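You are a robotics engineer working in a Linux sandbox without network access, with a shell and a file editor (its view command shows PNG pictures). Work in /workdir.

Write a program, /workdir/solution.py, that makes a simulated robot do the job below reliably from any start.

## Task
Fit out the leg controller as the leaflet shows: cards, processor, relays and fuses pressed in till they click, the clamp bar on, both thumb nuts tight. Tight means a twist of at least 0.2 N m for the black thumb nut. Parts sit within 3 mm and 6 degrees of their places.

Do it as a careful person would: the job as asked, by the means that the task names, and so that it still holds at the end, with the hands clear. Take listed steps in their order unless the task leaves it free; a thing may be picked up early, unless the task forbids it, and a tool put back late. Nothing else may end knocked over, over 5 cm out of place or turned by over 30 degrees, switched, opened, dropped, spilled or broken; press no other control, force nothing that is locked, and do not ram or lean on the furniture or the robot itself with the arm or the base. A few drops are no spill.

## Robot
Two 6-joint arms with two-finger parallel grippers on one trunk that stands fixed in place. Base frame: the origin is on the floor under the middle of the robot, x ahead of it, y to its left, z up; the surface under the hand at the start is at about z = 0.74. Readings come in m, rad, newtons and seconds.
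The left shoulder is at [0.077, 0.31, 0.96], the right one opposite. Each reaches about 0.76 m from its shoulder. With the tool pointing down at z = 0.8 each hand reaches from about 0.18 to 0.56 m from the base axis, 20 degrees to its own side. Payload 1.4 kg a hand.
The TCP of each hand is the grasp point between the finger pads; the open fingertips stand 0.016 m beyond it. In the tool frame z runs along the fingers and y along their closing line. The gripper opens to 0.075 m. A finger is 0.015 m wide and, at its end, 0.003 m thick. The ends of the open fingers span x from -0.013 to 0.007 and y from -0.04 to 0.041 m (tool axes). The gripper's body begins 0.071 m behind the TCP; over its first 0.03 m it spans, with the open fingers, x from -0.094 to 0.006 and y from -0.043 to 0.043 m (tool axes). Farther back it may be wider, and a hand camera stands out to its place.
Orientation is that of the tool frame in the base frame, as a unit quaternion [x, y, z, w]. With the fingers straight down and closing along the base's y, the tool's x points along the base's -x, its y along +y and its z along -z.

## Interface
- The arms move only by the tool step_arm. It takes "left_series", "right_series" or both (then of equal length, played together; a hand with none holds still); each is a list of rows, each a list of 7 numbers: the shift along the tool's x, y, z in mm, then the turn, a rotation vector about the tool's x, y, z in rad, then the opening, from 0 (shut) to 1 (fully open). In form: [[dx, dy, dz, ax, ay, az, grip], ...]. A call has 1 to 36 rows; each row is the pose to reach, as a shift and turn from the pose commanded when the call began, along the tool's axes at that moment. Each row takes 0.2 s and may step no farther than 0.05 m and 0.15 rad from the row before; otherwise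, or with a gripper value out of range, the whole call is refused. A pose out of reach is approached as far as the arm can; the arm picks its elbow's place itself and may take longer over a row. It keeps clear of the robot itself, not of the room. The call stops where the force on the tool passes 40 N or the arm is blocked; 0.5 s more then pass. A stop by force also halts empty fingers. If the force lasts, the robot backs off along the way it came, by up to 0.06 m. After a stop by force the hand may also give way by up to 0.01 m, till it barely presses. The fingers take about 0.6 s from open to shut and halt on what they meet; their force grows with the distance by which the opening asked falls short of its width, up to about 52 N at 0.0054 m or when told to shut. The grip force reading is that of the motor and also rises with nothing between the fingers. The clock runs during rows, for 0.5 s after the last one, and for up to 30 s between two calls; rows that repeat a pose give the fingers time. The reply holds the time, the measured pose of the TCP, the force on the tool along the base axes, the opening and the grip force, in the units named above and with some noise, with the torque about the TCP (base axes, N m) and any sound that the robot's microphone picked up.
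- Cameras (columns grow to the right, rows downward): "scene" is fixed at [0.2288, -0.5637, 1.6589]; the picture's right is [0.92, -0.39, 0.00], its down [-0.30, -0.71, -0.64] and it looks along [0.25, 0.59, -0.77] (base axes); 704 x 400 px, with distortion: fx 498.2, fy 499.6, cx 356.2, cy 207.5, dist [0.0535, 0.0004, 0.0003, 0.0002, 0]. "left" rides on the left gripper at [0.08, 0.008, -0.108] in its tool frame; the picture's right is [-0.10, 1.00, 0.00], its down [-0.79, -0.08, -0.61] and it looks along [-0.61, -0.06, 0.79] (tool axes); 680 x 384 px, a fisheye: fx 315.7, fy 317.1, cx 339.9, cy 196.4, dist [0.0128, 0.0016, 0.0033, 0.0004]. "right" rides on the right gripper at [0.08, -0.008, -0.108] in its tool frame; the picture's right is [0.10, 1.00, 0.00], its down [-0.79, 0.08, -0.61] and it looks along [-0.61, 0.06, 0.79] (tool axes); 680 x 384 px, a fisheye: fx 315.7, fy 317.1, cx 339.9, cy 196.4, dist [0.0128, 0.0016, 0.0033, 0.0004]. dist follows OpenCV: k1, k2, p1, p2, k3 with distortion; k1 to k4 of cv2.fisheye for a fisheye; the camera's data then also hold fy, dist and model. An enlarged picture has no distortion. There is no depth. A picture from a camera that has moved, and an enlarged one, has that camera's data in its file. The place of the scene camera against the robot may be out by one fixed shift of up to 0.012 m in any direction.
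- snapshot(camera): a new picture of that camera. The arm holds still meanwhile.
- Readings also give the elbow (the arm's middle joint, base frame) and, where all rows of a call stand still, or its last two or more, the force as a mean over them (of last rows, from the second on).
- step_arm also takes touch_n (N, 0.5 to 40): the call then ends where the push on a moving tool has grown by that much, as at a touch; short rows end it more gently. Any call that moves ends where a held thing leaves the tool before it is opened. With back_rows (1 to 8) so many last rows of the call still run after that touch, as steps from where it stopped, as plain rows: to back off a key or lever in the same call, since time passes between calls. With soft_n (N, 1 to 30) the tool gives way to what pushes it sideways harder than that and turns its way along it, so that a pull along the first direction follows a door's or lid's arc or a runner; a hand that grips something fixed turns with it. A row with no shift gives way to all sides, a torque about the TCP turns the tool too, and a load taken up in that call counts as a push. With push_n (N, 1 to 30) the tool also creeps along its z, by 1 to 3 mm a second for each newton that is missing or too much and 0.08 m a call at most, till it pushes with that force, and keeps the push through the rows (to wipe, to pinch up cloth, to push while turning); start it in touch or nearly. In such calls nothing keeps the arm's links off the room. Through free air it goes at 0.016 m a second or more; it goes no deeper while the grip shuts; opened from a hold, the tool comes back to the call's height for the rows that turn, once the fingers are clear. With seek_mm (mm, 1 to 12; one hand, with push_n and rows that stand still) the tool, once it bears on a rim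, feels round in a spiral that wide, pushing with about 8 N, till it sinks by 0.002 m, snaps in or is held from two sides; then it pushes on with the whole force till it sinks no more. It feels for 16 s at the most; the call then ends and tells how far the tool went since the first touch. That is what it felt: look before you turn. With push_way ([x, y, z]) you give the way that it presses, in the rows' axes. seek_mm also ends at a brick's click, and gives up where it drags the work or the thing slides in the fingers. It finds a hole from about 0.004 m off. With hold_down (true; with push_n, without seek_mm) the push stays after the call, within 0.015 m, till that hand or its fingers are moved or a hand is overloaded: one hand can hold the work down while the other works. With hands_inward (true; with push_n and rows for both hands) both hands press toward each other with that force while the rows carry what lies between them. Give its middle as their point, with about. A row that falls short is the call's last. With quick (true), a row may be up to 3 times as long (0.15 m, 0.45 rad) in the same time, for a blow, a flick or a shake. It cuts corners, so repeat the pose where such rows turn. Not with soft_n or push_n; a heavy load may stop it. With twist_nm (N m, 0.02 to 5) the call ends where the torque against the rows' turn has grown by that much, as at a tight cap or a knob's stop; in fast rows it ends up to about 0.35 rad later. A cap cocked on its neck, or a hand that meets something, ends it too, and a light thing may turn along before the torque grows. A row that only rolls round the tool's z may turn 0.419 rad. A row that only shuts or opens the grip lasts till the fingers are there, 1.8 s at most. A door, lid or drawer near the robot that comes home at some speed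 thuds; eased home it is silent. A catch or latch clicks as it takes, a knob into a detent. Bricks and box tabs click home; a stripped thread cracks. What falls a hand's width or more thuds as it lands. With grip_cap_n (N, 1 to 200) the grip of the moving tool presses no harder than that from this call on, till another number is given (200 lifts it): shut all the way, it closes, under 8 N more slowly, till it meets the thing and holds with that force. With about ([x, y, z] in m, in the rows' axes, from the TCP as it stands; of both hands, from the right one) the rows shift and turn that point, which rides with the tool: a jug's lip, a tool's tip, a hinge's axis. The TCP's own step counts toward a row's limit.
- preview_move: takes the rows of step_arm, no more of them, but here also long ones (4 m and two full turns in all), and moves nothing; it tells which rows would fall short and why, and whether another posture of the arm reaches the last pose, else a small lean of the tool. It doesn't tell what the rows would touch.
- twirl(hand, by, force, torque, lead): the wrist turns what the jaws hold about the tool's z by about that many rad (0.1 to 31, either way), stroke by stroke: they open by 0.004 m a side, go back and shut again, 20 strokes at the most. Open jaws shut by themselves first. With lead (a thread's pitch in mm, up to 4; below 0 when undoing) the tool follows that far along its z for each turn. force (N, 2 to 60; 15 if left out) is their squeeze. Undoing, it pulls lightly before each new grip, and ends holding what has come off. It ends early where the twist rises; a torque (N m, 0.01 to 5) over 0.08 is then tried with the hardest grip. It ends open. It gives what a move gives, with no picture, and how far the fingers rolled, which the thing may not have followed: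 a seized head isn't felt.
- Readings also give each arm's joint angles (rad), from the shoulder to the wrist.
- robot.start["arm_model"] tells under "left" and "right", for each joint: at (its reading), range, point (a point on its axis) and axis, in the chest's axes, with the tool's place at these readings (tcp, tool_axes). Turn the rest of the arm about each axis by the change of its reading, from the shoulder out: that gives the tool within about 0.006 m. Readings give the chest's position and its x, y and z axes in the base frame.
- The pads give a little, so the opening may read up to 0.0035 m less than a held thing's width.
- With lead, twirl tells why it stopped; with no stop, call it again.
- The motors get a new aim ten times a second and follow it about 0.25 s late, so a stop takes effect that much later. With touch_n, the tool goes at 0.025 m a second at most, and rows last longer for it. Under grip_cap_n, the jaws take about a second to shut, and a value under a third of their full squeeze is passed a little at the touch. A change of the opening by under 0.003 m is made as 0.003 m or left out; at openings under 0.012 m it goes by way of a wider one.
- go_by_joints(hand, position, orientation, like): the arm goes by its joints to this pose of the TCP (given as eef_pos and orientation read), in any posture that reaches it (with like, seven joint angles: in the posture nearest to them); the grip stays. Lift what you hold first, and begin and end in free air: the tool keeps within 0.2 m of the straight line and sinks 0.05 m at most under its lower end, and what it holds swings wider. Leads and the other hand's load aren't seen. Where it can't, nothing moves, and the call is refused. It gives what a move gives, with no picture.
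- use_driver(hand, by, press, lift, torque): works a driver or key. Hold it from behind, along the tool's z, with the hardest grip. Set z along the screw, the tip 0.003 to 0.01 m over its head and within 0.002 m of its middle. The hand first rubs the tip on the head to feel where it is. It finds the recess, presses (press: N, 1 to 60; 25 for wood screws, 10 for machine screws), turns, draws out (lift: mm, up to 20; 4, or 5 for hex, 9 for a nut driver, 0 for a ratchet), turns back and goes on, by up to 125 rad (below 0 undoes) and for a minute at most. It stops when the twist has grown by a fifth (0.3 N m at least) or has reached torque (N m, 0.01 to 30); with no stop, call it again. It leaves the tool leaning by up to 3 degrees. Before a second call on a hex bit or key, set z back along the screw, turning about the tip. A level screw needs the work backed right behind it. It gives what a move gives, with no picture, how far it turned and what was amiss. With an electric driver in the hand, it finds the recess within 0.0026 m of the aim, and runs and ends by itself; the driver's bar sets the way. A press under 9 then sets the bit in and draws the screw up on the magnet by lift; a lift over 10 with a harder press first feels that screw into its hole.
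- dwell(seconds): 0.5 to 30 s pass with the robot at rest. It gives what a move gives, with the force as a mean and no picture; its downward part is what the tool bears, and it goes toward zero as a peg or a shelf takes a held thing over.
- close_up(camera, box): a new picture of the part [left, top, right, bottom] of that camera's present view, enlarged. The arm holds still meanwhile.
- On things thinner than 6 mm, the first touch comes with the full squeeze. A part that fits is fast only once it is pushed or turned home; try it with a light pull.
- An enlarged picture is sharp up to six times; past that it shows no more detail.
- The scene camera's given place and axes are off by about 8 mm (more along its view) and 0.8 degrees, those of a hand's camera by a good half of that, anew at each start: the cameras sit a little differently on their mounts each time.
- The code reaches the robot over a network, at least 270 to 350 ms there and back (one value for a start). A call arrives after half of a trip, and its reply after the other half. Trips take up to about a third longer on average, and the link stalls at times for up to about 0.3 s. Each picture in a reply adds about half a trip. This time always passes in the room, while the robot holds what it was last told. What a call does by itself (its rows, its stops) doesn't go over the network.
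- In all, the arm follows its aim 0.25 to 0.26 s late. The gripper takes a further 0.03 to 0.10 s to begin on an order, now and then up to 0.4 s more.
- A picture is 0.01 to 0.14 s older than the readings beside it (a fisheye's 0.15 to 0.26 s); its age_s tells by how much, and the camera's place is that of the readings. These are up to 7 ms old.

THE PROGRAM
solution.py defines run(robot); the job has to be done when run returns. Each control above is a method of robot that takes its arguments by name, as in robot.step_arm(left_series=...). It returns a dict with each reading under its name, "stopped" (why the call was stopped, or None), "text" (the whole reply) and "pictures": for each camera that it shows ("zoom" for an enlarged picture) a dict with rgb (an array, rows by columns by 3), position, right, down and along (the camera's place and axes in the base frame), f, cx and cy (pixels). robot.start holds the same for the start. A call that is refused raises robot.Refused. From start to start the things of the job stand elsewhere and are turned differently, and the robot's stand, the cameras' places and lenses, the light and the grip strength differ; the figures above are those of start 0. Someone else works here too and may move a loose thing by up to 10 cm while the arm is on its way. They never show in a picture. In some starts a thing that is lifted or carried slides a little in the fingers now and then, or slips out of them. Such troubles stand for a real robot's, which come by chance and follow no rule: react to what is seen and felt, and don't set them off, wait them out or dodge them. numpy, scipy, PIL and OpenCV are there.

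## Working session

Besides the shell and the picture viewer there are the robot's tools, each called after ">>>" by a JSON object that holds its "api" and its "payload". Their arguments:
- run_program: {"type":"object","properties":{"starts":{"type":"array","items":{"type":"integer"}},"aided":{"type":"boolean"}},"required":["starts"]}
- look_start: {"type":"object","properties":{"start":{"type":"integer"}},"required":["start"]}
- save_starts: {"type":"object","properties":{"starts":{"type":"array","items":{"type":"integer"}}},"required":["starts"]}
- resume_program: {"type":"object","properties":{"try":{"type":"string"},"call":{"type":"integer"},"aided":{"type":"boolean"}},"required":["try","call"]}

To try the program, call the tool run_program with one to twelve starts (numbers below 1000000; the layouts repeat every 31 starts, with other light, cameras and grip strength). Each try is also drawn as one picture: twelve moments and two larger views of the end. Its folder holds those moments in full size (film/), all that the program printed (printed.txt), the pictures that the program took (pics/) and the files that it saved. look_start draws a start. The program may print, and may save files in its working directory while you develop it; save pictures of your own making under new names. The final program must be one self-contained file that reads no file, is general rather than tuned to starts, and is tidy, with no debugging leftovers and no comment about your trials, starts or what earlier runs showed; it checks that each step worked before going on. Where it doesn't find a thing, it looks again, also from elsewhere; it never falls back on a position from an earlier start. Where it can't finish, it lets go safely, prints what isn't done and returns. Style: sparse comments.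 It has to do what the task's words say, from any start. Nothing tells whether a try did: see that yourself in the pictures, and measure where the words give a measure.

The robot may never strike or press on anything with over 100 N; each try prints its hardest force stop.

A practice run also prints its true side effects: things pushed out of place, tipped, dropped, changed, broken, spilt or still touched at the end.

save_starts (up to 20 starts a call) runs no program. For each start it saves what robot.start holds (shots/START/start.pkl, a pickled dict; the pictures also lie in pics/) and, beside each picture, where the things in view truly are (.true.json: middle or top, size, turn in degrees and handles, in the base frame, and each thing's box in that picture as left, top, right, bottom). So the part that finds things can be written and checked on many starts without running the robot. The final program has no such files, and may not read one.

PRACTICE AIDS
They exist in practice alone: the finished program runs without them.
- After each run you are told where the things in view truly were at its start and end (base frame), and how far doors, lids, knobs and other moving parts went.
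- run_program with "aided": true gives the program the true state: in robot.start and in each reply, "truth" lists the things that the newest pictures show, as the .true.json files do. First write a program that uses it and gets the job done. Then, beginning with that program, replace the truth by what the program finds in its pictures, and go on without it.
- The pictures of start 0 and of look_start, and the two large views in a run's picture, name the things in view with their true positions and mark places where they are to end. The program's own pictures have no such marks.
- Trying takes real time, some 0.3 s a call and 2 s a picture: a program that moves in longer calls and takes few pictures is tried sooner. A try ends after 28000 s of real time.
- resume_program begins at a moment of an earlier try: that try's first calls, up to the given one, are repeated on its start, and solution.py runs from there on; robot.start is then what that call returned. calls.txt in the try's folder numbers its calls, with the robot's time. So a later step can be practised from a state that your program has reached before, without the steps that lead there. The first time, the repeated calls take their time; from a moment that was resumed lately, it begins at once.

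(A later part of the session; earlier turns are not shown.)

```bash
cd /workdir && cat src/55_grasps.py src/60_moves.py
```

```text
# ---------------------------------------------------------------- grasps, and the way from hand to hand

HANDOVER_COST = 3.0
RELEASE = 4.0    # how far each finger opens to let go
EYE = (80.0, 0.0, -108.0)
NUT_WIDTH, PITCH, STROKE_STEP = 25.4, 1.0, 0.115
FREE_TWIST, NUT_TWIST = 0.13, 0.36    # N m, the wrist's friction included
LEANS = np.array([rot(EZ * turn) @ rot(EY * lean) @ rot(EX * side) @ DOWN for turn in np.arange(24) * 15 * DEG
                  for lean in np.arange(-45, 46, 7.5) * DEG for side in np.arange(-4, 5) * 0.22])


class Grasps:
    """Poses of the tool in a part's frame; alike ones are of the same `sort`."""

    def __init__(self, T, width, cost, lever, sort):
        self.T, self.width, self.cost, self.lever, self.sort = T, width, cost, lever, sort

    def __len__(self):
        return len(self.cost)

    def __getitem__(self, i):
        return Grasps(self.T[i], self.width[i], self.cost[i], self.lever[i], self.sort[i])

    def costing(self, cost):
        return Grasps(self.T, self.width, cost, self.lever, self.sort)

    @staticmethod
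    def joined(sets):
        return Grasps(*[np.concatenate([getattr(g, a) for g in sets]) for a in ('T', 'width', 'cost', 'lever', 'sort')])

    def under(self, symmetries):
        return Grasps.joined([Grasps(S @ self.T, self.width, self.cost, self.lever, self.sort * 32 + k)
                              for k, S in enumerate(symmetries)])

    def varied(self, count):
        """The cheapest grasp of each sort, cheapest first."""
        order = np.argsort(self.cost, kind='stable')[:np.isfinite(self.cost).sum()]
        return self[order[np.sort(np.unique(self.sort[order], return_index=True)[1])[:count]]]


def face_grasps(kind, number, axis, ranges, cost):
    low, high = np.array(ranges, float).T
    middle, width, across = (low + high) / 2, high[axis] - low[axis], np.eye(3)[axis]
    lines = [np.linspace(a, b, min(int((b - a) / 1.5), 60) + 1) if k != axis and b - a > 2 else [(a + b) / 2]
             for k, (a, b) in enumerate(ranges)]
    face = np.array(list(itertools.product(*lines))) - middle
    pitch = max(3.0, (high - low).max() / 16)
    wire, sets = kind.model.wire(2.5), []
    for k, side in itertools.product(range(24), (1, -1)):
        R = frame(rot(across * k * 15 * DEG) @ np.roll(across, 1), side * across)
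        x, _, z = (face @ R).T
        reach = x.max() // pitch + 2
        spots = np.array([(a, 0, z.min() + depth - TIP_Z) for a in np.arange(-reach, reach + 1) * pitch
                          for depth in (5, 6.2, 7.4, 8.6, 10, 12, 14, 17, 20, 24, 28) if depth < np.ptp(z) + 8])
        x, z = x - spots[:, :1], z - spots[:, 2:]
        touched = (z < TIP_Z - 1.2) & (z > -12) & (x < FINGER_EDGE - 1.2) & (x > swept_edge(z) + 1.6)
        share = touched / (touched.sum(1, keepdims=True) + 1e-9)
        centre = share @ face
        size = np.sqrt(np.maximum(share @ (face * face).sum(1) - (centre * centre).sum(1), 0))
        finger, body = hand_distance(((wire - middle) @ R)[None] - spots[:, None], width)
        i = np.flatnonzero((size > 1.9) & (finger.min(1) > -0.75) & (body.min(1) > 8))
        for spare in (1.5, 5.5):
            poses = poses_of(np.tile(R, (len(i), 1, 1)), middle + spots[i] @ R.T)
            i = i[kind.model.distance(hand_at(poses, width + 2 * spare, FINGER_POINTS)).min(1, initial=9) > 0.9]
        lever = np.linalg.norm((centre[i] + middle - kind.model.centre * EZ)[:, :2] * (1 - across[:2]), axis=1)
        costs = cost + 3 * np.maximum(1 - size[i] / 5, 0) + 0.6 * np.linalg.norm(centre[i], axis=1) / kind.model.radius
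        place = np.round(centre[i] @ R / (2 * pitch)) @ [1, 0, 40] + 400
        sets.append(Grasps(poses_of(np.tile(R, (len(i), 1, 1)), middle + spots[i] @ R.T), np.full(len(i), width),
                           costs, lever, ((number * 24 + k) * 2 + (side > 0)) * 1000 + place.astype(int)))
    return Grasps.joined(sets)


@functools.lru_cache(None)
def grasps_of(kind):
    return Grasps.joined([face_grasps(kind, number, *face) for number, face in enumerate(kind.faces)])


def alike(poses, others):
    """Which poses are nearly the same as one of the others."""
    return ((np.einsum('nij,kij->nk', poses[:, :3, :3], others[:, :3, :3]) > 2.85) &
            (np.linalg.norm(poses[:, None, :3, 3] - others[:, :3, 3], axis=2) < 12)).any(1)


def posture_costs(arm, poses, ways=()):
    """What it costs the arm to reach each pose and to leave it by the given shifts; inf where it cannot."""
    q, margin = arm.joints(poses)
    stretched = np.interp(q[:, 2], [0.57, 0.7, 0.85, 1.05], [7, 2.5, 0.7, 0])
    for way in ways:
        margin = np.minimum(margin, arm.joints(poses_of(poses[:, :3, :3], poses[:, :3, 3] + way))[1] + 0.04)
    return np.where(margin > 0.06, 8 * np.maximum(0.25 - margin, 0) + stretched, np.inf)


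def way_up(poses):
    """The steepest direction that lies between the fingers."""
    y = poses[..., :3, 1]
    return unit(EZ - y * y[..., 2:] - 0.01 * poses[..., :3, 2])


def pick_costs(arm, heights, poses, widths):
    """What it costs to shut the fingers at each pose, and how far each finger should stand off beforehand."""
    ways = way_up(poses)
    cost = posture_costs(arm, poses, [45 * ways, 45 * EZ]) + 3 * poses[:, 2, 1] ** 2 + 0.4 * (1 + poses[:, 2, 2])
    i = np.flatnonzero(np.isfinite(cost) & (poses[:, 2, 2] < 0.05) & (ways[:, 2] > 0.5))
    i = i[heights.above(hand_at(poses[i], widths[i] + 4, TIP_POINTS)).min(1) > 0.4]
    cost[i] += heights.crowding(poses[i], widths[i] + 8)
    i = i[np.isfinite(cost[i])]
    play, stand_off = np.full(len(poses), -1.0), np.zeros(len(poses))
    for spare in (2.0, 3.0, 4.0, 5.5):
        room = np.minimum(heights.room(poses[i], widths[i] + 2 * spare) + 0.3, spare - 0.5)
        better = i[room > play[i]]
        play[better], stand_off[better] = room[room > play[i]], spare
        i = i[(room >= spare - 0.5)]
    i = np.flatnonzero(play > 0)
    aslant = i[ways[i, 2] < 0.98]
    for back in (6, 14, 28):
        raised = poses_of(poses[aslant, :3, :3], poses[aslant, :3, 3] + back * ways[aslant])
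        play[aslant[heights.room(raised, widths[aslant] + 2 * stand_off[aslant]) < 0]] = -1
    cost[i] += 0.6 * np.maximum(1.5 - heights.above(hand_at(poses[i], widths[i] + 2 * stand_off[i],
                                                             FINGER_POINTS)).min(1), 0)
    return np.where(play > 0, cost + np.interp(play, [0.3, 1.3, 2.4, 3.5, 5], [5, 2.2, 0.9, 0.3, 0]), np.inf), stand_off


def blindness(grasps):
    """What it costs to hold the bar so that neither hole shows between the camera and the fingers."""
    x, _, z = spread(np.linalg.inv(grasps), [(x, 0, BAR_HEIGHT / 2) for x, _ in POSTS]).T
    return np.interp(np.arctan2(80 - x, z + 108) / DEG, [4, 8, 26, 32], [2.5, 0, 0, 2.5]).min(0)


def lean_costs(poses):
    lean = 1 + poses[:, 2, 2]
    return 3 * lean + 12 * lean ** 2


def view_costs(heights, poses, target):
    """What it costs that the camera has a flat or hidden view of a point from each tool pose."""
    eyes = spread(poses, [EYE])[:, 0]
    return np.interp(unit(eyes - target)[:, 2], [0.14, 0.39, 0.6], [3, 0.5, 0]) + 1.2 * ~heights.in_sight(eyes, target)


def seat_costs(arm, heights, kind, seat, grasps, slack=0.0):
    """What it costs to set a part on a seat with each grasp, for each way round that it fits.

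    With `slack`, the fingers need only take the part to that far above its seat.
    """
    seat = shifted(seat, slack * EZ)
    poses = (seat @ kind.symmetries[:, None] @ grasps.T).reshape(-1, 4, 4)
    widths = np.tile(grasps.width, len(kind.symmetries))
    cost = np.full(len(poses), np.inf)
    i = np.flatnonzero(poses[:, 2, 2] < 0.05)
    cost[i] = posture_costs(arm, poses[i], [EZ * (kind.travel + 25), 35 * way_up(poses[i])]) + lean_costs(poses[i])
    cost[i[heights.above(hand_at(poses[i], widths[i], TIP_POINTS)).min(1, initial=0) < 0]] = np.inf
    i = np.flatnonzero(np.isfinite(cost))
    cost[i] += heights.crowding(poses[i], widths[i] + 2 * RELEASE)
    play = np.minimum(heights.room(poses[i], widths[i] + 2 * RELEASE) + 1, heights.room(poses[i], widths[i]))
    over = heights.above(hand_at(poses[i], widths[i], FINGER_POINTS)).min(1, initial=np.inf)
    cost[i] += np.where((play > 0) & (over > 1.5), np.interp(play, [1, 2, 3, 5], [2.5, 1, 0.4, 0]), np.inf)
    cost[i] += np.interp(over, [1.5, 3, 5], [1.2, 0.4, 0])
    if kind is BARS:
        cost += np.tile(blindness(grasps.T), len(kind.symmetries))
    else:
        landed = (kind.travel + 6) * EZ
        cost[i] += view_costs(heights, poses_of(poses[i, :3, :3], poses[i, :3, 3] + landed), seat[:3, 3] + landed)
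    return cost.reshape(len(kind.symmetries), -1) + grasps.cost + grasps.lever * kind.fussiness


def fingertip_poses(arm, heights, point, shift=np.zeros(3)):
    """The ways to press down on a point with the shut fingers, and to shift it: (the tool's poses, their costs)."""
    tips = np.c_[[0.35, 0] - [5.85, 3] * np.clip(8 * LEANS[:, 2, :2], -1, 1), np.full(len(LEANS), TIP_Z)]
    poses = poses_of(LEANS, point - np.einsum('nij,nj->ni', LEANS, tips))
    wrists = spread(poses, [-TCP_IN_WRIST - [0, 0, WRIST]])[:, 0]
    cost = lean_costs(poses) + np.linalg.norm((wrists - point)[:, :2], axis=1) / 60
    cost += posture_costs(arm, poses, [35 * EZ, shift, shift + 35 * EZ])
    shares = np.linspace(0, 1, int(norm(shift) / 10) + 1)
    for share in shares:
        i = np.flatnonzero(np.isfinite(cost))
        there = poses_of(LEANS[i], poses[i, :3, 3] + share * shift)
        clear = heights.above(hand_at(there, 0, FINGER_POINTS), 2).min(1) > 2
        cost[i] += np.where(clear, heights.crowding(there, 0) / len(shares), np.inf)
    return poses[np.isfinite(cost)], cost[np.isfinite(cost)]


def fingertip_pose(arms, heights, point, shift=np.zeros(3)):
    """The best of those ways: (arm, the tool's pose)."""
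    options = [(cost, arm, T) for arm in arms for T, cost in zip(*fingertip_poses(arm, heights, point, shift))]
    return min(options, key=lambda option: option[0], default=(np.inf, None, None))[1:]


def free_shifts(arms, heights, part):
    """The shifts by which a part can slide, first those that leave it easiest to grip."""
    wire, grasps, options = apply(part.T, part.model.wire(2.0)), grasps_of(part.kind), []
    for k in range(16):
        steps = np.arange(0, 91, 3)[:, None] * rot(EZ * k * math.pi / 8)[:, 0]
        caught = (heights.above(wire + steps[:, None]) < -1.5).sum(1)
        for i in range(5, len(steps), 5):
            if caught[:i].max() <= caught[0] and not caught[i]:
                poses = heights.settled(part.model, shifted(part.T, steps[i])) @ grasps.T
                costs = np.min([pick_costs(arm, heights, poses, grasps.width)[0] for arm in arms], axis=0)
                options.append((np.minimum(np.sort(costs + grasps.cost)[:20], 15).mean() + 0.02 * norm(steps[i]), steps[i]))
    DEBUG and print('    shifts', [(round(c, 1), s[:2].round()) for c, s in sorted(options, key=lambda option: option[0])[:4]])
    return [shift for _, shift in sorted(options, key=lambda option: option[0])]


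def nut_strokes(arms, heights, seat):
    """The best way to turn a nut on its seat: (arm, the tool's poses along one clockwise stroke)."""
    turns = np.array([pose(rot(-EZ * k * STROKE_STEP)) for k in range(2 * round(2 * math.pi / STROKE_STEP))])
    options = []
    for arm, lean in itertools.product(arms, np.arange(-60, 61, 7.5) * DEG):
        R = rot(EY * lean) @ DOWN
        height = 6 + 5.5 * math.cos(lean) + 5.85 * abs(math.sin(lean))
        poses = seat @ turns @ pose(R, height * EZ - R @ [0.35, 0, TIP_Z - 5.5])
        cost = posture_costs(arm, poses, [8 * EZ, 35 * EZ]) + heights.crowding(poses, NUT_WIDTH + 12)
        cost[heights.above(hand_at(poses, NUT_WIDTH + 12, FINGER_POINTS)).min(1) < 4] = np.inf
        for n in range(5, 22):
            each = np.lib.stride_tricks.sliding_window_view(cost, n).max(1)
            i = int(each.argmin())
            options.append((each[i] + 4 / ((n - 2) * STROKE_STEP) + 3 * lean ** 2, arm, poses[i:i + n]))
    cost, arm, poses = min(options, key=lambda option: option[0])
    if np.isinf(cost):
        raise Trouble('a thumb nut cannot be reached')
    return arm, poses


def handover_costs(grasp, takers):
    """What it costs to take a part, with each of several grasps, from a hand that holds it so."""
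    play = hands_apart(grasp.T, grasp.width, takers.T, takers.width, RELEASE)
    return np.where(play > 1.5, HANDOVER_COST + np.interp(play, [1.5, 3, 6], [3, 1, 0]), np.inf)


TURNS = Rotation.random(500, random_state=1).as_matrix()
MEETING_PLACES = np.array(list(itertools.product((340, 400, 460), (-90, 0, 90), (860, 930))), float)


def meeting(giver, taker, heights, held, taken):
    """The pose of a part at which one hand can take it from the other, and what that costs."""
    def costs(poses):
        cost = 0.008 * np.abs(poses[:, 2, 3] - TABLE - 115)
        for arm, grasp in ((giver, held), (taker, taken)):
            tool = poses @ grasp.T
            cost += posture_costs(arm, tool, [-55 * tool[:, :3, 2]]) + 0.5 * np.maximum(tool[:, 2, 2], 0)
        poses, cost = poses[np.isfinite(cost)], cost[np.isfinite(cost)]
        tools = np.array([poses @ backed(grasp.T, d) for grasp in (held, taken) for d in (0, 55)])
        links = np.array([arm_links(arm.hand, arm.joints(T)[0]) for arm, T in zip((giver, giver, taker, taker), tools)])
        giving, taking = [0, 0, 1], [2, 3, 2]
        roomy = np.min([nearness(links[a], links[b]) for a, b in zip(giving, taking)], axis=0) > FOREARM_ROOM + 23
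        for i in sorted(np.flatnonzero(roomy), key=cost.__getitem__)[:60]:
            pts = hand_at(tools[:, i], 50, HAND_POINTS)
            if heights.above(pts, 14).min() > 35 and pts[..., 0].min() > 200 and \
                    arms_apart(links[giving, i], pts[giving], links[taking, i], pts[taking]).min() > 23:
                return poses[i], cost[i]
        return None, np.inf

    T, cost = costs(poses_of(np.repeat(TURNS, len(MEETING_PLACES), 0), np.tile(MEETING_PLACES, (len(TURNS), 1))))
    jitter = np.random.default_rng(0).normal(size=(400, 6))
    for scale in (1.0, 0.5) * (T is not None):
        near = poses_of(Rotation.from_rotvec(jitter[:, :3] * 0.2 * scale).as_matrix() @ T[:3, :3],
                        T[:3, 3] + jitter[:, 3:] * 20 * scale)
        T, cost = min((T, cost), costs(near), key=lambda option: option[1])
    return T, max(cost, 0)


class Route:
    """The cheapest ways to get a part of one kind onto one of the given seats."""

    def __init__(self, arms, heights, kind, seats, failed=()):
        self.arms, self.heights, self.kind, self.seats, self.failed = arms, heights, kind, seats, failed
        self.grasps = grasps_of(kind)
        self.direct = {arm: self.seat_costs(arm, self.grasps).min((0, 1)) + self.shunning(arm, self.grasps)
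                       for arm in arms}
        self.ends = {}

    def shunning(self, arm, grasps):
        """What it costs that grasps are like those with which this arm has failed."""
        cost = np.zeros(len(grasps))
        for hand, T in self.failed:
            cost += 2.0 * (hand == arm.hand) * alike(grasps.T, self.kind.symmetries @ T)
        return cost

    def other(self, arm):
        return self.arms[1 - self.arms.index(arm)]

    def seat_costs(self, arm, grasps, slack=0.0):
        return np.array([seat_costs(arm, self.heights, self.kind, seat, grasps, slack) for seat in self.seats])

    def all_round(self, grasps, count):
        grasps = grasps.varied(count)
        return grasps.under(self.kind.symmetries).varied(2 * count) if self.kind.round else grasps

    def takers(self, arm, handovers):
        """Grasps of this arm with what it costs to finish from each, with so many more handovers."""
        if (arm, handovers) not in self.ends:
            if handovers == 0:
                ends = self.all_round(self.grasps.costing(self.direct[arm]), 260)
            else:
                onward = self.takers(self.other(arm), handovers - 1)[:120]
                ends = self.all_round(self.grasps, 500)
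                ends = ends[np.random.default_rng(0).permutation(len(ends))[:150]]
                cost = [(handover_costs(ends[i], onward) + onward.cost).min(initial=np.inf) for i in range(len(ends))]
                ends = ends.costing(ends.cost + cost + 1 + self.shunning(arm, ends)).varied(150)
            self.ends[arm, handovers] = ends
        return self.ends[arm, handovers]

    def handover(self, giver, holds, bound):
        """The cheapest of these holds to be handed on, if under `bound`: (cost, hold, the taker's grasp, where)."""
        best, taker = (bound, None, None, None), self.other(giver)
        for more in range(3):
            if not len(holds) or holds.cost[0] + (HANDOVER_COST + 1) * (more + 1) > best[0]:
                break
            takers, pairs = self.takers(taker, more), []
            limit = best[0]
            for i in range(len(holds)):
                some = np.flatnonzero(holds.cost[i] + HANDOVER_COST + takers.cost < limit)
                costs = holds.cost[i] + handover_costs(holds[i], takers[some]) + takers.cost[some]
                pairs += [(costs[j], i, some[j]) for j in np.argsort(costs)[:8] if costs[j] < limit]
                limit = min(limit, costs.min(initial=np.inf) + 3)
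            for cost, i, j in sorted(pairs)[:25]:
                if cost + 0.5 < best[0]:
                    T, extra = meeting(giver, taker, self.heights, holds[i], takers[j])
                    if cost + extra < best[0]:
                        best = cost + extra, holds[i], takers[j], T
        return best

    def start(self, part, heights, shunned=()):
        """The cheapest way to pick the part up: (cost, arm, grasp); at worst, one only to lay it down elsewhere."""
        grasps = self.grasps.under(self.kind.symmetries) if self.kind.round else self.grasps
        poses, options, picks = part.pose @ grasps.T, [(np.inf, None, None)], {}
        for arm in self.arms:
            cost = pick_costs(arm, heights, poses, grasps.width)[0]
            for tried in shunned:
                cost += 1.5 * alike(poses, tried[None])
            total = cost + np.resize(self.direct[arm], len(cost))
            options.append((total.min(), arm, grasps[total.argmin()]))
            picks[arm] = grasps.costing(cost + grasps.cost).varied(120)
        for arm in self.arms:
            cost, hold, _, _ = self.handover(arm, picks[arm], min(option[0] for option in options))
            if hold is not None:
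                options.append((cost, arm, hold))
        options += [(100 + holds.cost[0], arm, holds[0]) for arm, holds in picks.items() if len(holds)]
        return min(options, key=lambda option: option[0])
# ---------------------------------------------------------------- getting about, and looking round

PARKED = {hand: ik(hand, pose(DOWN, [270, SIDE[hand] * 450, 980]))[0] for hand in HANDS}
UNKNOWN = Model([box((350, 800), (-600, 600), (TABLE, TABLE + STUD_TOP), 'mat')])
SURVEY = [(500, 30), (430, 110), (610, 110), (610, 300), (430, 300), (430, 490), (610, 490)]


class Scout:
    def __init__(self, robot):
        self.robot, self.world = robot, World()
        self.arms = [Arm(robot, hand, self.world.estimate) for hand in HANDS]
        self.failed = {kind: [] for kind in KINDS}
        self.random = np.random.default_rng(0)
        self.surveyed, self.trouble = False, None

    def other(self, arm):
        return self.arms[1 - self.arms.index(arm)]

    def release(self, arm):
        part, arm.part = arm.part, None
        if part:
            part.T, part.arm = part.pose, None

    def lose(self, part, how):
        if part.arm:
            self.release(part.arm)
        self.world.parts.remove(part)
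        raise Lost(f'the {part.kind.name} {how}', part.centre)

    def heights(self, *without):
        things = self.world.things([*without, *(arm.part for arm in self.arms)])
        return Heights(things if self.world.parts else things + [(UNKNOWN, np.eye(4))])

    def cloud(self, arm, poses):
        """Points on the hand and on its load, at each tool pose."""
        pts = hand_at(poses, max(arm.gap, arm.opening), HAND_POINTS)
        return np.concatenate([pts, spread(poses @ arm.part.held, arm.part.model.wire(8.0))], 1) if arm.part else pts

    def apart(self, arm, poses):
        """How far the hand and its load are from the other hand and its load, at each tool pose."""
        other = self.other(arm)
        theirs = spread(np.linalg.inv(poses), self.cloud(other, other.pose[None])[0])
        mine = apply(inv(other.pose), self.cloud(arm, poses))
        return np.min([d.min(1) for d in hand_distance(mine, other.gap) + hand_distance(theirs, arm.gap)], axis=0)

    def clearances(self, arm, heights, way):
        """How far the hand and its load stay from everything, along a way through joint readings."""
        qs = np.vstack([np.linspace(a, b, int(np.abs(b - a).max() / 0.04) + 2) for a, b in zip(way, way[1:])])
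        poses = np.array([arm.pose_at(q) for q in qs])
        pts, other = self.cloud(arm, poses), self.other(arm)
        theirs = arm_links(other.hand, other.q[None]), self.cloud(other, other.pose[None])
        free = [np.minimum(heights.above(pts, 14), pts[..., 0] - 90).min(1), self.apart(arm, poses),
                arms_apart(arm_links(arm.hand, qs), pts, *theirs)]
        return np.min(free, axis=0), poses[:, :3, 3]

    def travel(self, arm, goal, hold=3):
        """Go to the given joint readings, over and round all that is in the way."""
        heights, start, up = self.heights(), ik(arm.hand, arm.aim)[0], np.array([0, -1.0, 0, 0, 0, 0])
        ways = [[start, goal]]
        for d in (0.12, 0.25, 0.45):
            ways += [[start, (start + goal) / 2 + d * up, goal], [start, start + d * up, goal + d * up, goal]]
        back = [arm.joints_at(backed(arm.pose_at(q), 60)) for q in (start, goal)]
        (out, _), (back_in, _) = [(q, m) if m > 0 else (end, 0) for (q, m), end in zip(back, (start, goal))]
        for d in (0, 0.25, 0.45):
            ways.append([start, out, out + d * up, back_in + d * up, back_in, goal])
        ways.append([start, out, out + 0.3 * up, PARKED[arm.hand], back_in + 0.3 * up, back_in, goal])
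        shortfalls = []
        for way in ways:
            free, path = self.clearances(arm, heights, way)
            need = np.minimum.reduce([np.full(len(free), 22.0)] + [
                free[k] - 2 + 0.2 * np.linalg.norm(path - path[k], axis=1) for k in (0, -1)])
            shortfalls.append((need - free).max())
            if shortfalls[-1] <= 0:
                break
        DEBUG and len(shortfalls) > 1 and print('      way', np.round(shortfalls))
        if min(shortfalls) > 14 or free[-1] < -12:
            raise Trouble(f'the {arm.hand} arm has no free way')
        arm.sweep(ways[int(np.argmin(shortfalls))][1:], hold)

    def go(self, arm, T, hold=3):
        q, margin = arm.joints_at(T)
        if margin < -0.02:
            raise Trouble(f'a place is out of the {arm.hand} arm\'s reach')
        self.travel(arm, q, hold)

    def park(self, arm):
        if np.abs(arm.q - PARKED[arm.hand]).max() > 0.15:
            self.travel(arm, PARKED[arm.hand], hold=0)

    def look(self, arm, point=None, radius=None):
        view = arm.look(point, radius)
        self.world.take_bearings(view)
        return view

    def view_of(self, point, distance, radius=None, earlier=(), arms=None):
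        """Take a picture of a place with the free hand that is best put for it."""
        heights, eyes = self.heights(), [view.T[:3, 3] for view in earlier]
        options = [(*vantage(arm, heights, point, distance, eyes), arm) for arm in arms or self.arms if not arm.part]
        q, _, arm = min(options, key=lambda o: o[1] - 0.005 * SIDE[o[2].hand] * point[1])
        if q is None:
            raise Trouble('a place cannot be looked at')
        self.park(self.other(arm))
        arm.opening = FULL_GAP
        self.travel(arm, q)
        return self.look(arm, point, radius) if radius else self.look(arm)

    def ready(self):
        """Learn where each camera sits, and clear the table."""
        unsure = [arm for arm in self.arms if not arm.calibrate()]
        for arm in self.arms:
            self.park(arm)
        for arm in unsure:
            for x, y in SURVEY[::-1]:
                self.view_of(np.array([x, SIDE[arm.hand] * y, TABLE]), 320, arms=[arm])
                if arm.calibrate():
                    break
            self.park(arm)

    def survey(self):
        """Look over the whole bench, each time from other places, and note what is found."""
        world, views, wander = self.world, [], 50 * self.surveyed
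        self.surveyed = True
        for arm in sorted(self.arms, key=lambda a: -np.abs(a.q - PARKED[a.hand]).max()):
            for k, (x, y) in enumerate(SURVEY):
                point = np.append([x, SIDE[arm.hand] * y] + wander * self.random.uniform(-1, 1, 2), TABLE + 15)
                views.append(self.view_of(point, 320 if k else 370, earlier=views[-1:] * (wander > 0), arms=[arm]))
                for board in (CARD_BOARD, FUSE_BOARD):
                    if arm.settled and board not in world.estimate.found:
                        world.find_mark(board, views[-1])
        if not all(arm.settled for arm in self.arms):
            raise Trouble('the chassis was not found')
        world.estimate.fix(CHASSIS)
        world.review(views)
        if not world.fixtures:
            world.find_leaflet(views)
        world.refresh(views)
        world.find_parts(views, *BENCH)

    def search_near(self, point, reach):
        views = []
        for x, y in ((-1, 0), (0, 1), (1, 0), (0, -1)):
            views.append(self.view_of(np.append(point[:2] + 0.4 * reach * np.array([x, y]), TABLE + 15),
                                      200 + reach, earlier=views))
        self.world.refresh(views)
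        self.world.find_parts(views, point[:2] - reach - 40, point[:2] + reach + 40)

    def inspect(self, part):
        """Look at a loose part closely from several sides, till it is sure how it lies."""
        world, views, kind = self.world, [], part.kind
        centre = part.centre
        while len(views) < 2 or (len(views) < 4 and (found.score < 0.35 or found.doubt > 0.88)):
            views.append(self.view_of(centre, 170 + part.model.radius, 45 + part.model.radius, views))
            if len(views) > 1:
                others = world.things([part], centre, 50 + part.model.radius)
                if kind is BARS:
                    found = world.refine(kind, part.T, views, others, 8)
                    found.doubt = 0
                else:
                    found = world.recognise(kind, centre, views, others, [part.T])
                DEBUG and print('    inspect', kind.name, round(found.score, 2), round(found.doubt, 2), fmt(found.T), round(kind.turn(found.T, part.T) / DEG), (found.centre - centre).round(1))
                if found.score < 0.1:
                    break
        if found.score < 0.22:
            self.lose(part, 'is not where it was')
        part.T, part.score = found.T, found.score
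        world.refresh(views, [part])
        world.find_parts(views, centre[:2] - 70, centre[:2] + 70)
```

```bash
cd /workdir && cat src/65_hands.py src/45_space.py
```

```text
# ---------------------------------------------------------------- taking, handing on and letting go

WITHDRAWAL = (1, 3, 6, 10, 15, 21, 28, 36, 45, 55)


class Handler(Scout):
    def surroundings(self, part, arm):
        """What may hide or border on a part, as this arm's camera sees it."""
        other = self.other(arm)
        hands = [(gripper_model(round(other.gap * 2) / 2), other.pose)] * (norm(other.pose[:3, 3] - part.centre) < 250)
        return self.world.things([part], part.centre, 90 + part.model.radius) + hands

    def sight(self, part, T, view, error, play=(0.5, 0.5, 0.33)):
        """The part's pose in a view, if it is near T; T itself where too little of it shows."""
        model, others = part.model, self.surroundings(part, view.arm)
        turn, faint = 0.7 if part.arm else [0.25, 0.25, 1.5], None
        for starts, reach in (([T], error), (around(T, view, 7), 8), (around(T, view, 14), 9)):
            fit = best_fit(model, starts, [view], others, reach, held=stiffness(turn, reach * np.array(play)))
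            share, area = overlap(model, fit.T, part.kind.colours[0], view, others)
            DEBUG and print('    sight', round(fit.quality, 2), round(fit.seen), round(share, 2), round(area), (fit.centre - apply(T, model.centre)).round(1), round(part.kind.turn(fit.T, T) / DEG, 1))
            score, found = fit.quality * (0.5 + 0.5 * share) * (fit.seen > 10), between(T, fit.T, min(fit.seen / 30, 1))
            if score > 0.3:
                return found
            if area < 60 and fit.seen < 60:
                return T
            if faint is None and score > 0.19 and norm(fit.centre - apply(T, model.centre)) < 7:
                faint = found
        if not part.arm:
            self.lose(part, 'is not where it was')
        if faint is None:
            raise Trouble(f'the {part.kind.name} does not show as expected')
        return faint

    def close_in(self, arm, part, T, grasp, way, error):
        """Bring the open fingers round a part that is near the pose T, by sight; gives its pose."""
        kind, radius = part.kind, 75 + part.model.radius
        T = self.sight(part, T, self.look(arm, (T @ grasp.T)[:3, 3], radius), error)
        arm.glide(shifted(T @ grasp.T, 22 * way), 13, 5, within=2.5, tries=1)
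        T = self.sight(part, T, self.look(arm, (T @ grasp.T)[:3, 3], radius), 2.5)
        goal = T @ grasp.T
        arm.glide(goal, 8, 3, within=1.2)
        miss = arm.pose[:3, 3] - goal[:3, 3]
        DEBUG and print('    miss', (miss @ goal[:3, :3]).round(1))
        if norm(miss) > 4.5:
            raise Trouble(f'the fingers did not get round the {kind.name}')
        return T

    def shut_on(self, arm, part, T, grasp):
        """Shut the fingers on a part at the pose T, which they set square and in their middle."""
        arm.grip(0)
        DEBUG and print('    shut', round(arm.gap, 1), grasp.width)
        if arm.gap < 0.4 * grasp.width:
            raise Trouble(f'the fingers missed the {part.kind.name}')
        if part.arm and arm.gap > grasp.width + 0.4:
            raise Trouble(f'the fingers do not lie flat on the {part.kind.name}')
        held, planned = inv(arm.pose) @ T, inv(grasp.T)
        held = turned(held, np.cross(held[:3, :3] @ grasp.T[:3, 1], EY), np.zeros(3))
        held[1, 3] = planned[1, 3]
        part.arm, part.held, part.width, arm.part = arm, held, grasp.width, part

    def track(self, part, view, fresh=False):
        """Follow a part that may have slid between the fingers; gives how well it then fits the view."""
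        kind, tool, others = part.kind, part.arm.pose, self.surroundings(part, part.arm)
        x, y, z = tool[:3, :3].T
        error = 2.5 if fresh else 1.5
        along = np.outer(y, y)
        across = np.eye(3) - along
        ray = unit(across @ (part.centre - view.T[:3, 3]))
        sliding = error ** 2 * (across - 0.8 * np.outer(ray, ray)) + 0.4 ** 2 * along

        def loosely(turn):
            turning = (0.15 * DEG) ** 2 * across + (turn * DEG) ** 2 * along
            return np.linalg.inv(np.block([[turning, 0 * along], [0 * along, sliding]]))

        def fitted(T, reach, held):
            fit = fit_pose(part.model, T, [view], others, reach, held)
            return self.world.score(kind, fit, others), fit

        unmoved, first = fitted(part.pose, 1.2, stiffness(0.3, 0.3))
        score, fit = fitted(part.pose, 2.5, loosely(0.4))
        moved = fitted(part.pose, 2.5, loosely(3 * error))
        if moved[0] > score + 0.035:
            score, fit = moved
        if score < 0.35:
            starts = [shifted(turned(part.pose, y * a * DEG, tool[:3, 3] + 8 * z), d)
                      for a in (0, -18, 18) for d in (0, -7 * x, 7 * x, -7 * z, 7 * z)]
            moved = max((fitted(start, 5, loosely(3 * error)) for start in starts), key=lambda found: found[0])
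            if moved[0] > max(1.3 * score + 0.06, 0.3):
                score, fit = moved
        better = score > max(unmoved + (0 if fresh else 0.06 + 3 / (first.seen + 1)), 0.15)
        DEBUG and print('    hold', round(unmoved, 2), round(score, 2), round(fit.seen), fmt(inv(part.pose) @ fit.T) if better else '', round(part.arm.gap, 1))
        if better:
            part.held = kind.squared(inv(tool) @ fit.T, norm(kind.skew(part.held)))
        return max(score, unmoved)

    def check_hold(self, part, fresh=False):
        """See, in free air, whether and how the part sits in the fingers."""
        arm, kind, world = part.arm, part.kind, self.world
        if arm.empty:
            self.lose(part, 'has left the fingers')
        view = self.look(arm, arm.pose[:3, 3], 50 + part.model.radius)
        score = self.track(part, view, fresh)
        as_thick = part.width - 3.6 < arm.gap < part.width + 0.4
        if kind is not BARS and (not as_thick or fresh and score < 0.42):
            others = self.surroundings(part, arm)
            found = world.recognise(kind, part.centre, [view], others, [part.pose])
            held = inv(arm.pose) @ found.T
            if found.score > max(1.3 * score + 0.08, 0.42 if as_thick else 0.25) and norm(kind.skew(held)) < 0.25 and \
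                    found.support > world.refine(kind, part.pose, [view], others).support:
                DEBUG and print('    rehold', round(found.score, 2), fmt(inv(part.pose) @ found.T))
                square = fit_pose(part.model, arm.pose @ kind.squared(held), [view], others, 1.2, stiffness(0.3, 1))
                fits = world.score(kind, square, others) > 0.8 * found.score
                part.held, score = inv(arm.pose) @ square.T if fits else held, found.score
        if not as_thick:
            part.width = arm.gap + 1
            if score < 0.25:
                raise Awkward(f'the {kind.name} sits askew in the fingers')

    def let_go(self, arm, width, distance=40):
        """Open the fingers a little and draw them away."""
        arm.relax()
        self.release(arm)
        arm.grip(width + 2 * RELEASE)
        start = arm.pose
        self.withdraw(arm, way_up(start), distance)

    def withdraw(self, arm, way, distance):
        """Draw the hand straight away, as far as the arm can without coming to its full stretch."""
        steps = np.array([d for d in WITHDRAWAL if d < distance] + [distance])
        q, margin = arm.joints(slid(arm.pose, steps[:, None] * way))
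        q = q[(margin > -0.03) & ((q[:, 2] > min(0.55, arm.q[2])) | (steps < 25))]
        arm.play([fk(arm.hand, joints)[0] for joints in q] or [arm.aim])

    def part_hands(self):
        """Draw two hands apart that are close together, by a way that the robot's own guard lets pass."""
        if self.apart(self.arms[0], self.arms[0].pose[None])[0] > 25:
            return
        heights, options = self.heights(), []
        for arm, hand, k in itertools.product(self.arms, self.arms, range(12)):
            way = hand.pose[:3, :3] @ rot(EY * k * math.pi / 6) @ EZ
            poses = slid(arm.pose, np.array(WITHDRAWAL)[:, None] * way)
            gaps = np.minimum(self.apart(arm, poses), heights.above(self.cloud(arm, poses)).min(1))
            if arm.joints(poses)[1].min() > -0.03 and gaps[-1] > gaps[0] + 5:
                options.append((min(gaps.min(), 3) + 0.03 * min(gaps[-1], 40), arm, poses))
        for _, arm, poses in sorted(options, key=lambda option: -option[0]):
            aims = [arm.command(T) for T in poses]
            if arm.allows(aims):
                DEBUG and print('    parted', arm.hand, round(_, 1), fmt(inv(arm.pose) @ poses[-1]))
                return arm.play(aims + aims[-1:])

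    def pick(self, part, arm, grasp):
        goal = part.T @ grasp.T
        way = way_up(goal)
        stand_off = pick_costs(arm, self.heights(part), goal[None], np.array([grasp.width]))[1][0]
        part.tried.append(goal)
        self.park(self.other(arm))
        arm.opening = min(grasp.width + 2 * stand_off, FULL_GAP)
        self.go(arm, shifted(goal, 45 * way))
        part.T = self.close_in(arm, part, part.T, grasp, way, 4)
        self.shut_on(arm, part, part.T, grasp)
        self.withdraw(arm, EZ, 45)
        arm.play([arm.aim] * 2)
        DEBUG and print('    lifted', arm.force)
        self.check_hold(part, fresh=True)

    def drag(self, part):
        """Slide a part, with the fingertips on its top, to a handier place; gives whether that could be tried."""
        heights, top = self.heights(part), apply(part.T, part.kind.body)
        top -= Heights([(part.model, part.T)]).above(top) * EZ
        for shift in free_shifts(self.arms, heights, part)[:20]:
            arm, T = fingertip_pose(self.arms, heights, top, shift)
            if arm:
                break
        else:
            return False
        DEBUG and print('    drag', arm.hand, top.round(), shift.round(), fmt(T))
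        self.park(self.other(arm))
        arm.opening = 0.0
        self.go(arm, shifted(T, 35 * EZ))
        for height, stride in ((12, 9), (2, 5)):
            before = part.centre
            part.T = self.sight(part, part.T, self.look(arm, top, 100), 4)
            T, top = shifted(T, part.centre - before), top + part.centre - before
            arm.glide(shifted(T, height * EZ), stride, 3, within=2)
        ahead = gone = np.zeros(3)
        while norm(shift - gone) > 5 and norm(ahead - gone) < 40 and norm(ahead) < norm(shift) + 40:
            arm.push(shifted(T, ahead), 5, top + ahead)
            gone = (arm.pose[:3, 3] - T[:3, 3]) * [1, 1, 0]
            ahead = ahead + unit(shift - gone) * min(norm(shift - gone), 15)
            DEBUG and print('      gone', gone.round(1), arm.force)
        arm.relax()
        self.withdraw(arm, EZ, 35)
        part.T, part.tried = shifted(part.T, gone), []
        return True

    def hand_over(self, part, grasp, T):
        giver, taker = part.arm, self.other(part.arm)
        self.park(taker)
        self.go(giver, T @ inv(part.held))
        before, width = part.held, part.width
        self.check_hold(part)
        if norm(apply(inv(before) @ part.held, part.model.centre) - part.model.centre) > 1.5:
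            return
        goal = part.pose @ grasp.T
        taker.opening = min(grasp.width + 2 * RELEASE, FULL_GAP)
        self.failed[part.kind].append((taker.hand, grasp.T))
        self.go(taker, backed(goal, 55))
        try:
            T = self.close_in(taker, part, part.pose, grasp, -goal[:3, 2], 6)
            self.shut_on(taker, part, T, grasp)
        except Trouble:
            taker.grip(grasp.width + 2 * RELEASE)
            self.withdraw(taker, -taker.pose[:3, 2], 55)
            raise
        self.failed[part.kind].pop()
        giver.part = None
        giver.grip(width + 2 * RELEASE)
        self.withdraw(giver, -giver.pose[:3, 2], 55)
        self.park(giver)
        taker.play([taker.aim])
        self.check_hold(part, fresh=True)

    def set_down(self, part):
        """Lay a held part on a clear spot of the table, on a side that it stays on if that can be."""
        arm, kind, heights = part.arm, part.kind, self.heights()
        wire = kind.model.wire(4.0)
        spots = np.array(list(itertools.product(range(360, 620, 20), range(-440, 441, 20), [TABLE + 1])), float)
        lying, costs = [], []
        for way in kind.tumbled(np.eye(4)) + [pose(DOWN) @ part.held]:
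            pts = apply(way, wire)
            foot = pts[pts[:, 2] < pts[:, 2].min() + 1.2]
            T = shifted(way, -apply(way, kind.body) * [1, 1, 0] - pts[:, 2].min() * EZ)
            lying += [pose(rot(EZ * k * math.pi / 6)) @ T for k in range(12)]
            shaky = np.ptp(foot[:, :2], axis=0).min() < 0.25 * np.ptp(pts[:, 2])
            costs += [4 * shaky + (way[2, 2] < 0.9)] * 12
        for room, lift in itertools.product((60, 30, 10), (0, 5, 10)):
            ring = np.array([(r * math.cos(a), r * math.sin(a), 0) for a in np.arange(24) * math.pi / 12
                             for r in np.linspace(0, kind.model.radius + room, 8)])
            clear = spots[heights.above(spots[:, None] + ring, 8).min(1) > 0]
            clear = clear[np.argsort(np.linalg.norm(clear - [440, SIDE[arm.hand] * 120, TABLE], axis=1))[:60:3]]
            if len(clear):
                poses = np.array([shifted(T, spot + lift * EZ) for spot in clear for T in lying]) @ inv(part.held)
                cost = pick_costs(arm, heights, poses, np.full(len(poses), part.width))[0] + np.tile(costs, len(clear))
                if np.isfinite(cost.min()):
                    goal = poses[cost.argmin()]
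                    self.park(self.other(arm))
                    self.go(arm, shifted(goal, 45 * EZ))
                    arm.glide(shifted(goal, -EZ), 12, 4, within=1.5)
                    self.let_go(arm, part.width)
                    part.tried = []
                    return
        raise Trouble(f'there is no place to lay the {kind.name}')
# ---------------------------------------------------------------- room to move

def hand_points():
    """Points on the fingers' ends and on the rest of the hand; the last column is the finger (-1, 1) or 0."""
    zs, swept, thick = np.array(FINGER[::-1]).T
    ends, rest = [], []
    for z in (16, 13, 10, 6, 2, -3, -9, -15, -22, -30, -38, -46, -56):
        edge, out = np.interp(z, zs, swept), np.interp(z, zs, thick)
        across = np.linspace(edge, FINGER_EDGE, int((FINGER_EDGE - edge) / (4 if z > 0 else 8 if z > -25 else 14)) + 2)
        (ends if z > -25 else rest).extend((x, s * y, z, s) for x in across for y in (0, out) for s in (-1, 1))
    rest += [(x, y, z, 0) for x in np.linspace(-94, 6, 8) for y in np.linspace(-48, 48, 8) for z in (-66, -80)
             if z == -66 or x in (-94, 6) or abs(y) == 48]
    rest += [(-44 + 32 * math.cos(a), 32 * math.sin(a), z, 0) for a in np.arange(8) * math.pi / 4
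             for z in range(-95, -215, -22)]
    rest += [(x, y, z, 0) for x in (64, 80, 98) for y in (-22, 0, 22) for z in (-92, -112, -132)]
    rest += [(x, y, -130, 0) for x in (0, 16, 32, 48) for y in (-14, 14)]
    return np.array(ends), np.array(rest)


FINGER_POINTS, BODY_POINTS = hand_points()
HAND_POINTS = np.vstack([FINGER_POINTS[::3], BODY_POINTS])
TIP_POINTS = FINGER_POINTS[FINGER_POINTS[:, 2] == TIP_Z]
FOREARM_ROOM = 175.0


def hand_at(poses, gaps, points):
    sideways = np.reshape(gaps, (-1, 1, 1)) / 2 * points[None, :, 3:] * poses[:, None, :3, 1]
    return spread(poses, points[:, :3]) + sideways


def swept_edge(z):
    return np.minimum(0.92 * z - 20.2, 1.85 * z + 13.5)


def hand_distance(pts, gap, spare=0.0):
    """How far points in the tool's frame are from the fingers, which may open by `spare` a side, and from the rest."""
    x, y, z = pts[..., 0], np.abs(pts[..., 1]), pts[..., 2]
    most = functools.partial(functools.reduce, np.maximum)
    out = y - gap / 2
    thick = np.minimum(np.maximum(5.55 - 0.183 * z, 3.5 - 0.41 * z), 22.8)
    finger = most([z - TIP_Z, x - FINGER_EDGE, 0.73 * (swept_edge(z) - x), pad_relief(z) - out,
                   0.95 * (out - thick - spare), -56 - z])
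    palm = most([np.abs(x + 44) - 50, y - np.maximum(48, gap / 2 + 23), np.abs(z + 67) - 13])
    wrist = most([np.hypot(x + 44, y) - 32, np.abs(z + 150) - 70])
    camera = most([np.abs(x - 80) - 18, y - 22, np.abs(z + 113) - 21])
    stalk = most([np.abs(x - 21) - 41, y - 14, np.abs(z + 130) - 16])
    return finger, functools.reduce(np.minimum, [palm, wrist, camera, stalk])


def hands_apart(A, gap_a, B, gaps_b, spare=4.0):
    """The play between a hand at A and each of the hands at B; their bodies count as larger than they are."""
    gaps_b = np.broadcast_to(gaps_b, len(B))
    play = np.full(len(B), -1.0)
    i = np.arange(len(B))
    to_a = np.float32(inv(A) @ B)
    for points, margin in ((BODY_POINTS[::5], 7), (FINGER_POINTS, 0), (BODY_POINTS, 7)):
        found = np.full(len(i), np.inf)
        for poses, gap, other in ((to_a[i], gaps_b[i], gap_a), (np.linalg.inv(to_a[i]), gap_a, gaps_b[i, None])):
            outer = np.abs(points[:, 1]) > 0
            wide = np.float32(points + np.outer(outer * points[:, 3] * spare, [0, 1, 0, 0]))
            finger, body = hand_distance(hand_at(poses, np.float32(gap), wide), np.float32(other), spare)
            found = np.minimum(found, np.minimum(finger - margin / 2, body - 7).min(1, initial=np.inf))
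        play[i] = np.where(play[i] < 0, found, np.minimum(play[i], found))
        i = i[found > 0]
    return play


def arm_links(hand, qs):
    """Points along the forearm and the wrist, for each set of joint angles."""
    base, shoulder, elbow, wrist = qs.T[:4, :, None]
    radial = np.cos(base) * EX + np.sin(base) * EY
    pts = [ARM_BASE[hand] + SHOULDER * radial]
    for length, a, n in ((UPPER, shoulder, 1), (FORE, shoulder + elbow - ELBOW_BEND, 5),
                         (WRIST, shoulder + elbow + wrist, 2)):
        pts += list(np.linspace(pts[-1], pts[-1] + length * (radial * np.sin(a) + EZ * np.cos(a)), n + 1)[1:])
    return np.stack(pts[1:], 1)


def nearness(a, b):
    return np.linalg.norm(a[:, :, None] - b[:, None], axis=3).min((1, 2))


def arms_apart(links, hands, other_links, other_hands):
    """The play between two forearms, and between each of them and the other's hand; all are given as points."""
    plays = [nearness(links, other_links) - FOREARM_ROOM]
    for arm, hand in ((links, other_hands), (other_links, hands)):
        plays += [nearness(arm[:, :6], hand) - 100, nearness(arm[:, 6:], hand) - 50]
    return np.min(plays, axis=0)


class Heights:
    """For every spot of the table, the top of whatever lies within each of several distances."""
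    CORNER, SIZE = np.array([150, -780]), np.array([750, 1560])
    RADII = np.array([0, 1, 2, 3, 5, 8, 14])

    def __init__(self, things):
        top = np.full(self.SIZE, TABLE, np.float32)
        for model, T in things:
            wire = apply(T, model.wire(1.0))
            (x0, y0), (x1, y1) = np.floor(wire[:, :2].min(0)), np.ceil(wire[:, :2].max(0))
            spots = np.stack(np.meshgrid(np.arange(x0, x1), np.arange(y0, y1), [TABLE]), -1).reshape(-1, 3)
            eye = np.array([(x0 + x1) / 2, (y0 + y1) / 2, TABLE + 20000])
            depth = model.cast(apply(inv(T), eye), (spots - eye) @ T[:3, :3] / 20000)[0]
            spots[:, 2] = np.maximum(eye[2] - depth, TABLE)
            pts = np.vstack([wire, spots])
            np.maximum.at(top.reshape(-1), self.cells(pts), np.float32(pts[:, 2]))
        self.tops = [top.reshape(-1)]
        for r in range(1, self.RADII[-1] + 1):
            top = cv2.dilate(top, cv2.getStructuringElement(cv2.MORPH_CROSS if r % 2 else cv2.MORPH_RECT, (3, 3)))
            if r in self.RADII:
                self.tops.append(top.reshape(-1))

    def cells(self, pts):
        ij = np.clip((pts[..., :2] - self.CORNER + 0.5).astype(np.int32), 0, self.SIZE - 1)
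        return ij[..., 0] * self.SIZE[1] + ij[..., 1]

    def above(self, pts, within=0):
        """How high each point is over all that lies within that distance of it."""
        return pts[..., 2] - self.tops[int(np.searchsorted(self.RADII, within))][self.cells(pts)]

    def sideways(self, pts):
        """For each set of points, how far it could shift sideways without touching; -1 if it touches already."""
        cells, z = self.cells(pts), pts[..., 2]
        free = sum((top[cells] < z).all(-1) for top in self.tops[:5])
        return np.r_[-1, self.RADII][free]

    def room(self, poses, gaps):
        """The sideways play of the fingers at each tool pose; -1 where they would touch."""
        gaps = np.broadcast_to(gaps, len(poses))
        play = np.full(len(poses), -1)
        i = np.flatnonzero(self.above(hand_at(poses, gaps, TIP_POINTS)).min(1) > 0.4)
        play[i] = self.sideways(hand_at(poses[i], gaps[i], FINGER_POINTS))
        return play

    def crowding(self, poses, gaps):
        """What it costs that the rest of the hand comes near things at each tool pose; inf where it is too near."""
        pts = hand_at(poses, gaps, BODY_POINTS)
        near, far = BODY_POINTS[:, 2] > -60, BODY_POINTS[:, 2] < -85
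        free = np.minimum((self.above(pts, 8) + 5 * near - 6 * far).min(1), self.above(pts[:, far], 14).min(1) - 4)
        return np.where(free > 8, 2.5 * np.maximum(1 - (free - 8) / 22, 0) ** 2, np.inf)

    def settled(self, model, T):
        """The pose T raised or lowered till the model rests on what is under it."""
        wire = model.wire(2.0)
        pts = apply(T, wire)
        afloat = self.above(pts).min()
        beside = [self.above(pts[wire[:, 2] >= 0] + d) for d in 3 * np.array([EX, -EX, EY, -EY])]
        sunk = -min(np.max(beside, axis=0).min(), pts[:, 2].min() - TABLE)
        return shifted(T, EZ * (sunk if 0 < sunk < 6 else -afloat if 0 < afloat < 8 else 0))

    def in_sight(self, eyes, target):
        steps = np.linspace(14, 110, 17)[:, None]
        return (self.above(target + unit(eyes - target)[:, None] * steps) > 0).all(1)


def vantage(arm, heights, target, distance, seen_from=(), raised=17 * DEG):
    """Joint readings from which the hand's camera sees the target well, and not as the earlier views did."""
    grid = np.array([(0.0, 0.0)] + [(t * DEG, a * 22.5 * DEG) for t in (14, 27, 40, 52) for a in range(16)])
    tilt, azimuth = grid.T
    back = np.c_[np.sin(tilt) * np.cos(azimuth), np.sin(tilt) * np.sin(azimuth), np.cos(tilt)]
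    aside = frame([0, -math.sin(raised), math.cos(raised)], EY).T
    rolls = np.array([rot(EZ * a * 15 * DEG) @ aside for a in range(24)])
    R = (np.array([frame(-b, np.array([0.31, 0.95, 0])) for b in back])[:, None] @ rolls).reshape(-1, 3, 3)
    back, tilt = np.repeat(back, 24, axis=0), np.repeat(tilt, 24)
    for far in distance * np.array([1, 1.3, 1.7, 2.2]):
        eyes = target + far * back
        poses = poses_of(R, eyes) @ inv(arm.mount)
        q, margin = arm.joints(poses)
        i = np.flatnonzero((margin > 0.08) & (poses[:, 0, 3] > 230) & (poses[:, 2, 2] < -0.3))
        i = i[heights.above(hand_at(poses[i], FULL_GAP, HAND_POINTS), 14).min(1) > 25]
        if len(i):
            cost = 0.25 * np.abs(q[i] - arm.q).sum(1) + 2 * tilt[i] ** 2 + 0.2 * np.abs(q[i, 4:]).sum(1)
            cost += 3 * ~heights.in_sight(eyes[i], target) + 3 * np.maximum(0.25 - margin[i], 0)
            for eye in seen_from:
                cost += 6 * np.maximum(0.65 - np.arccos(np.clip(back[i] @ unit(eye - target), -1, 1)), 0)
            return q[i[cost.argmin()]], cost.min() + 4 * (far / distance - 1)
    return None, np.inf
```

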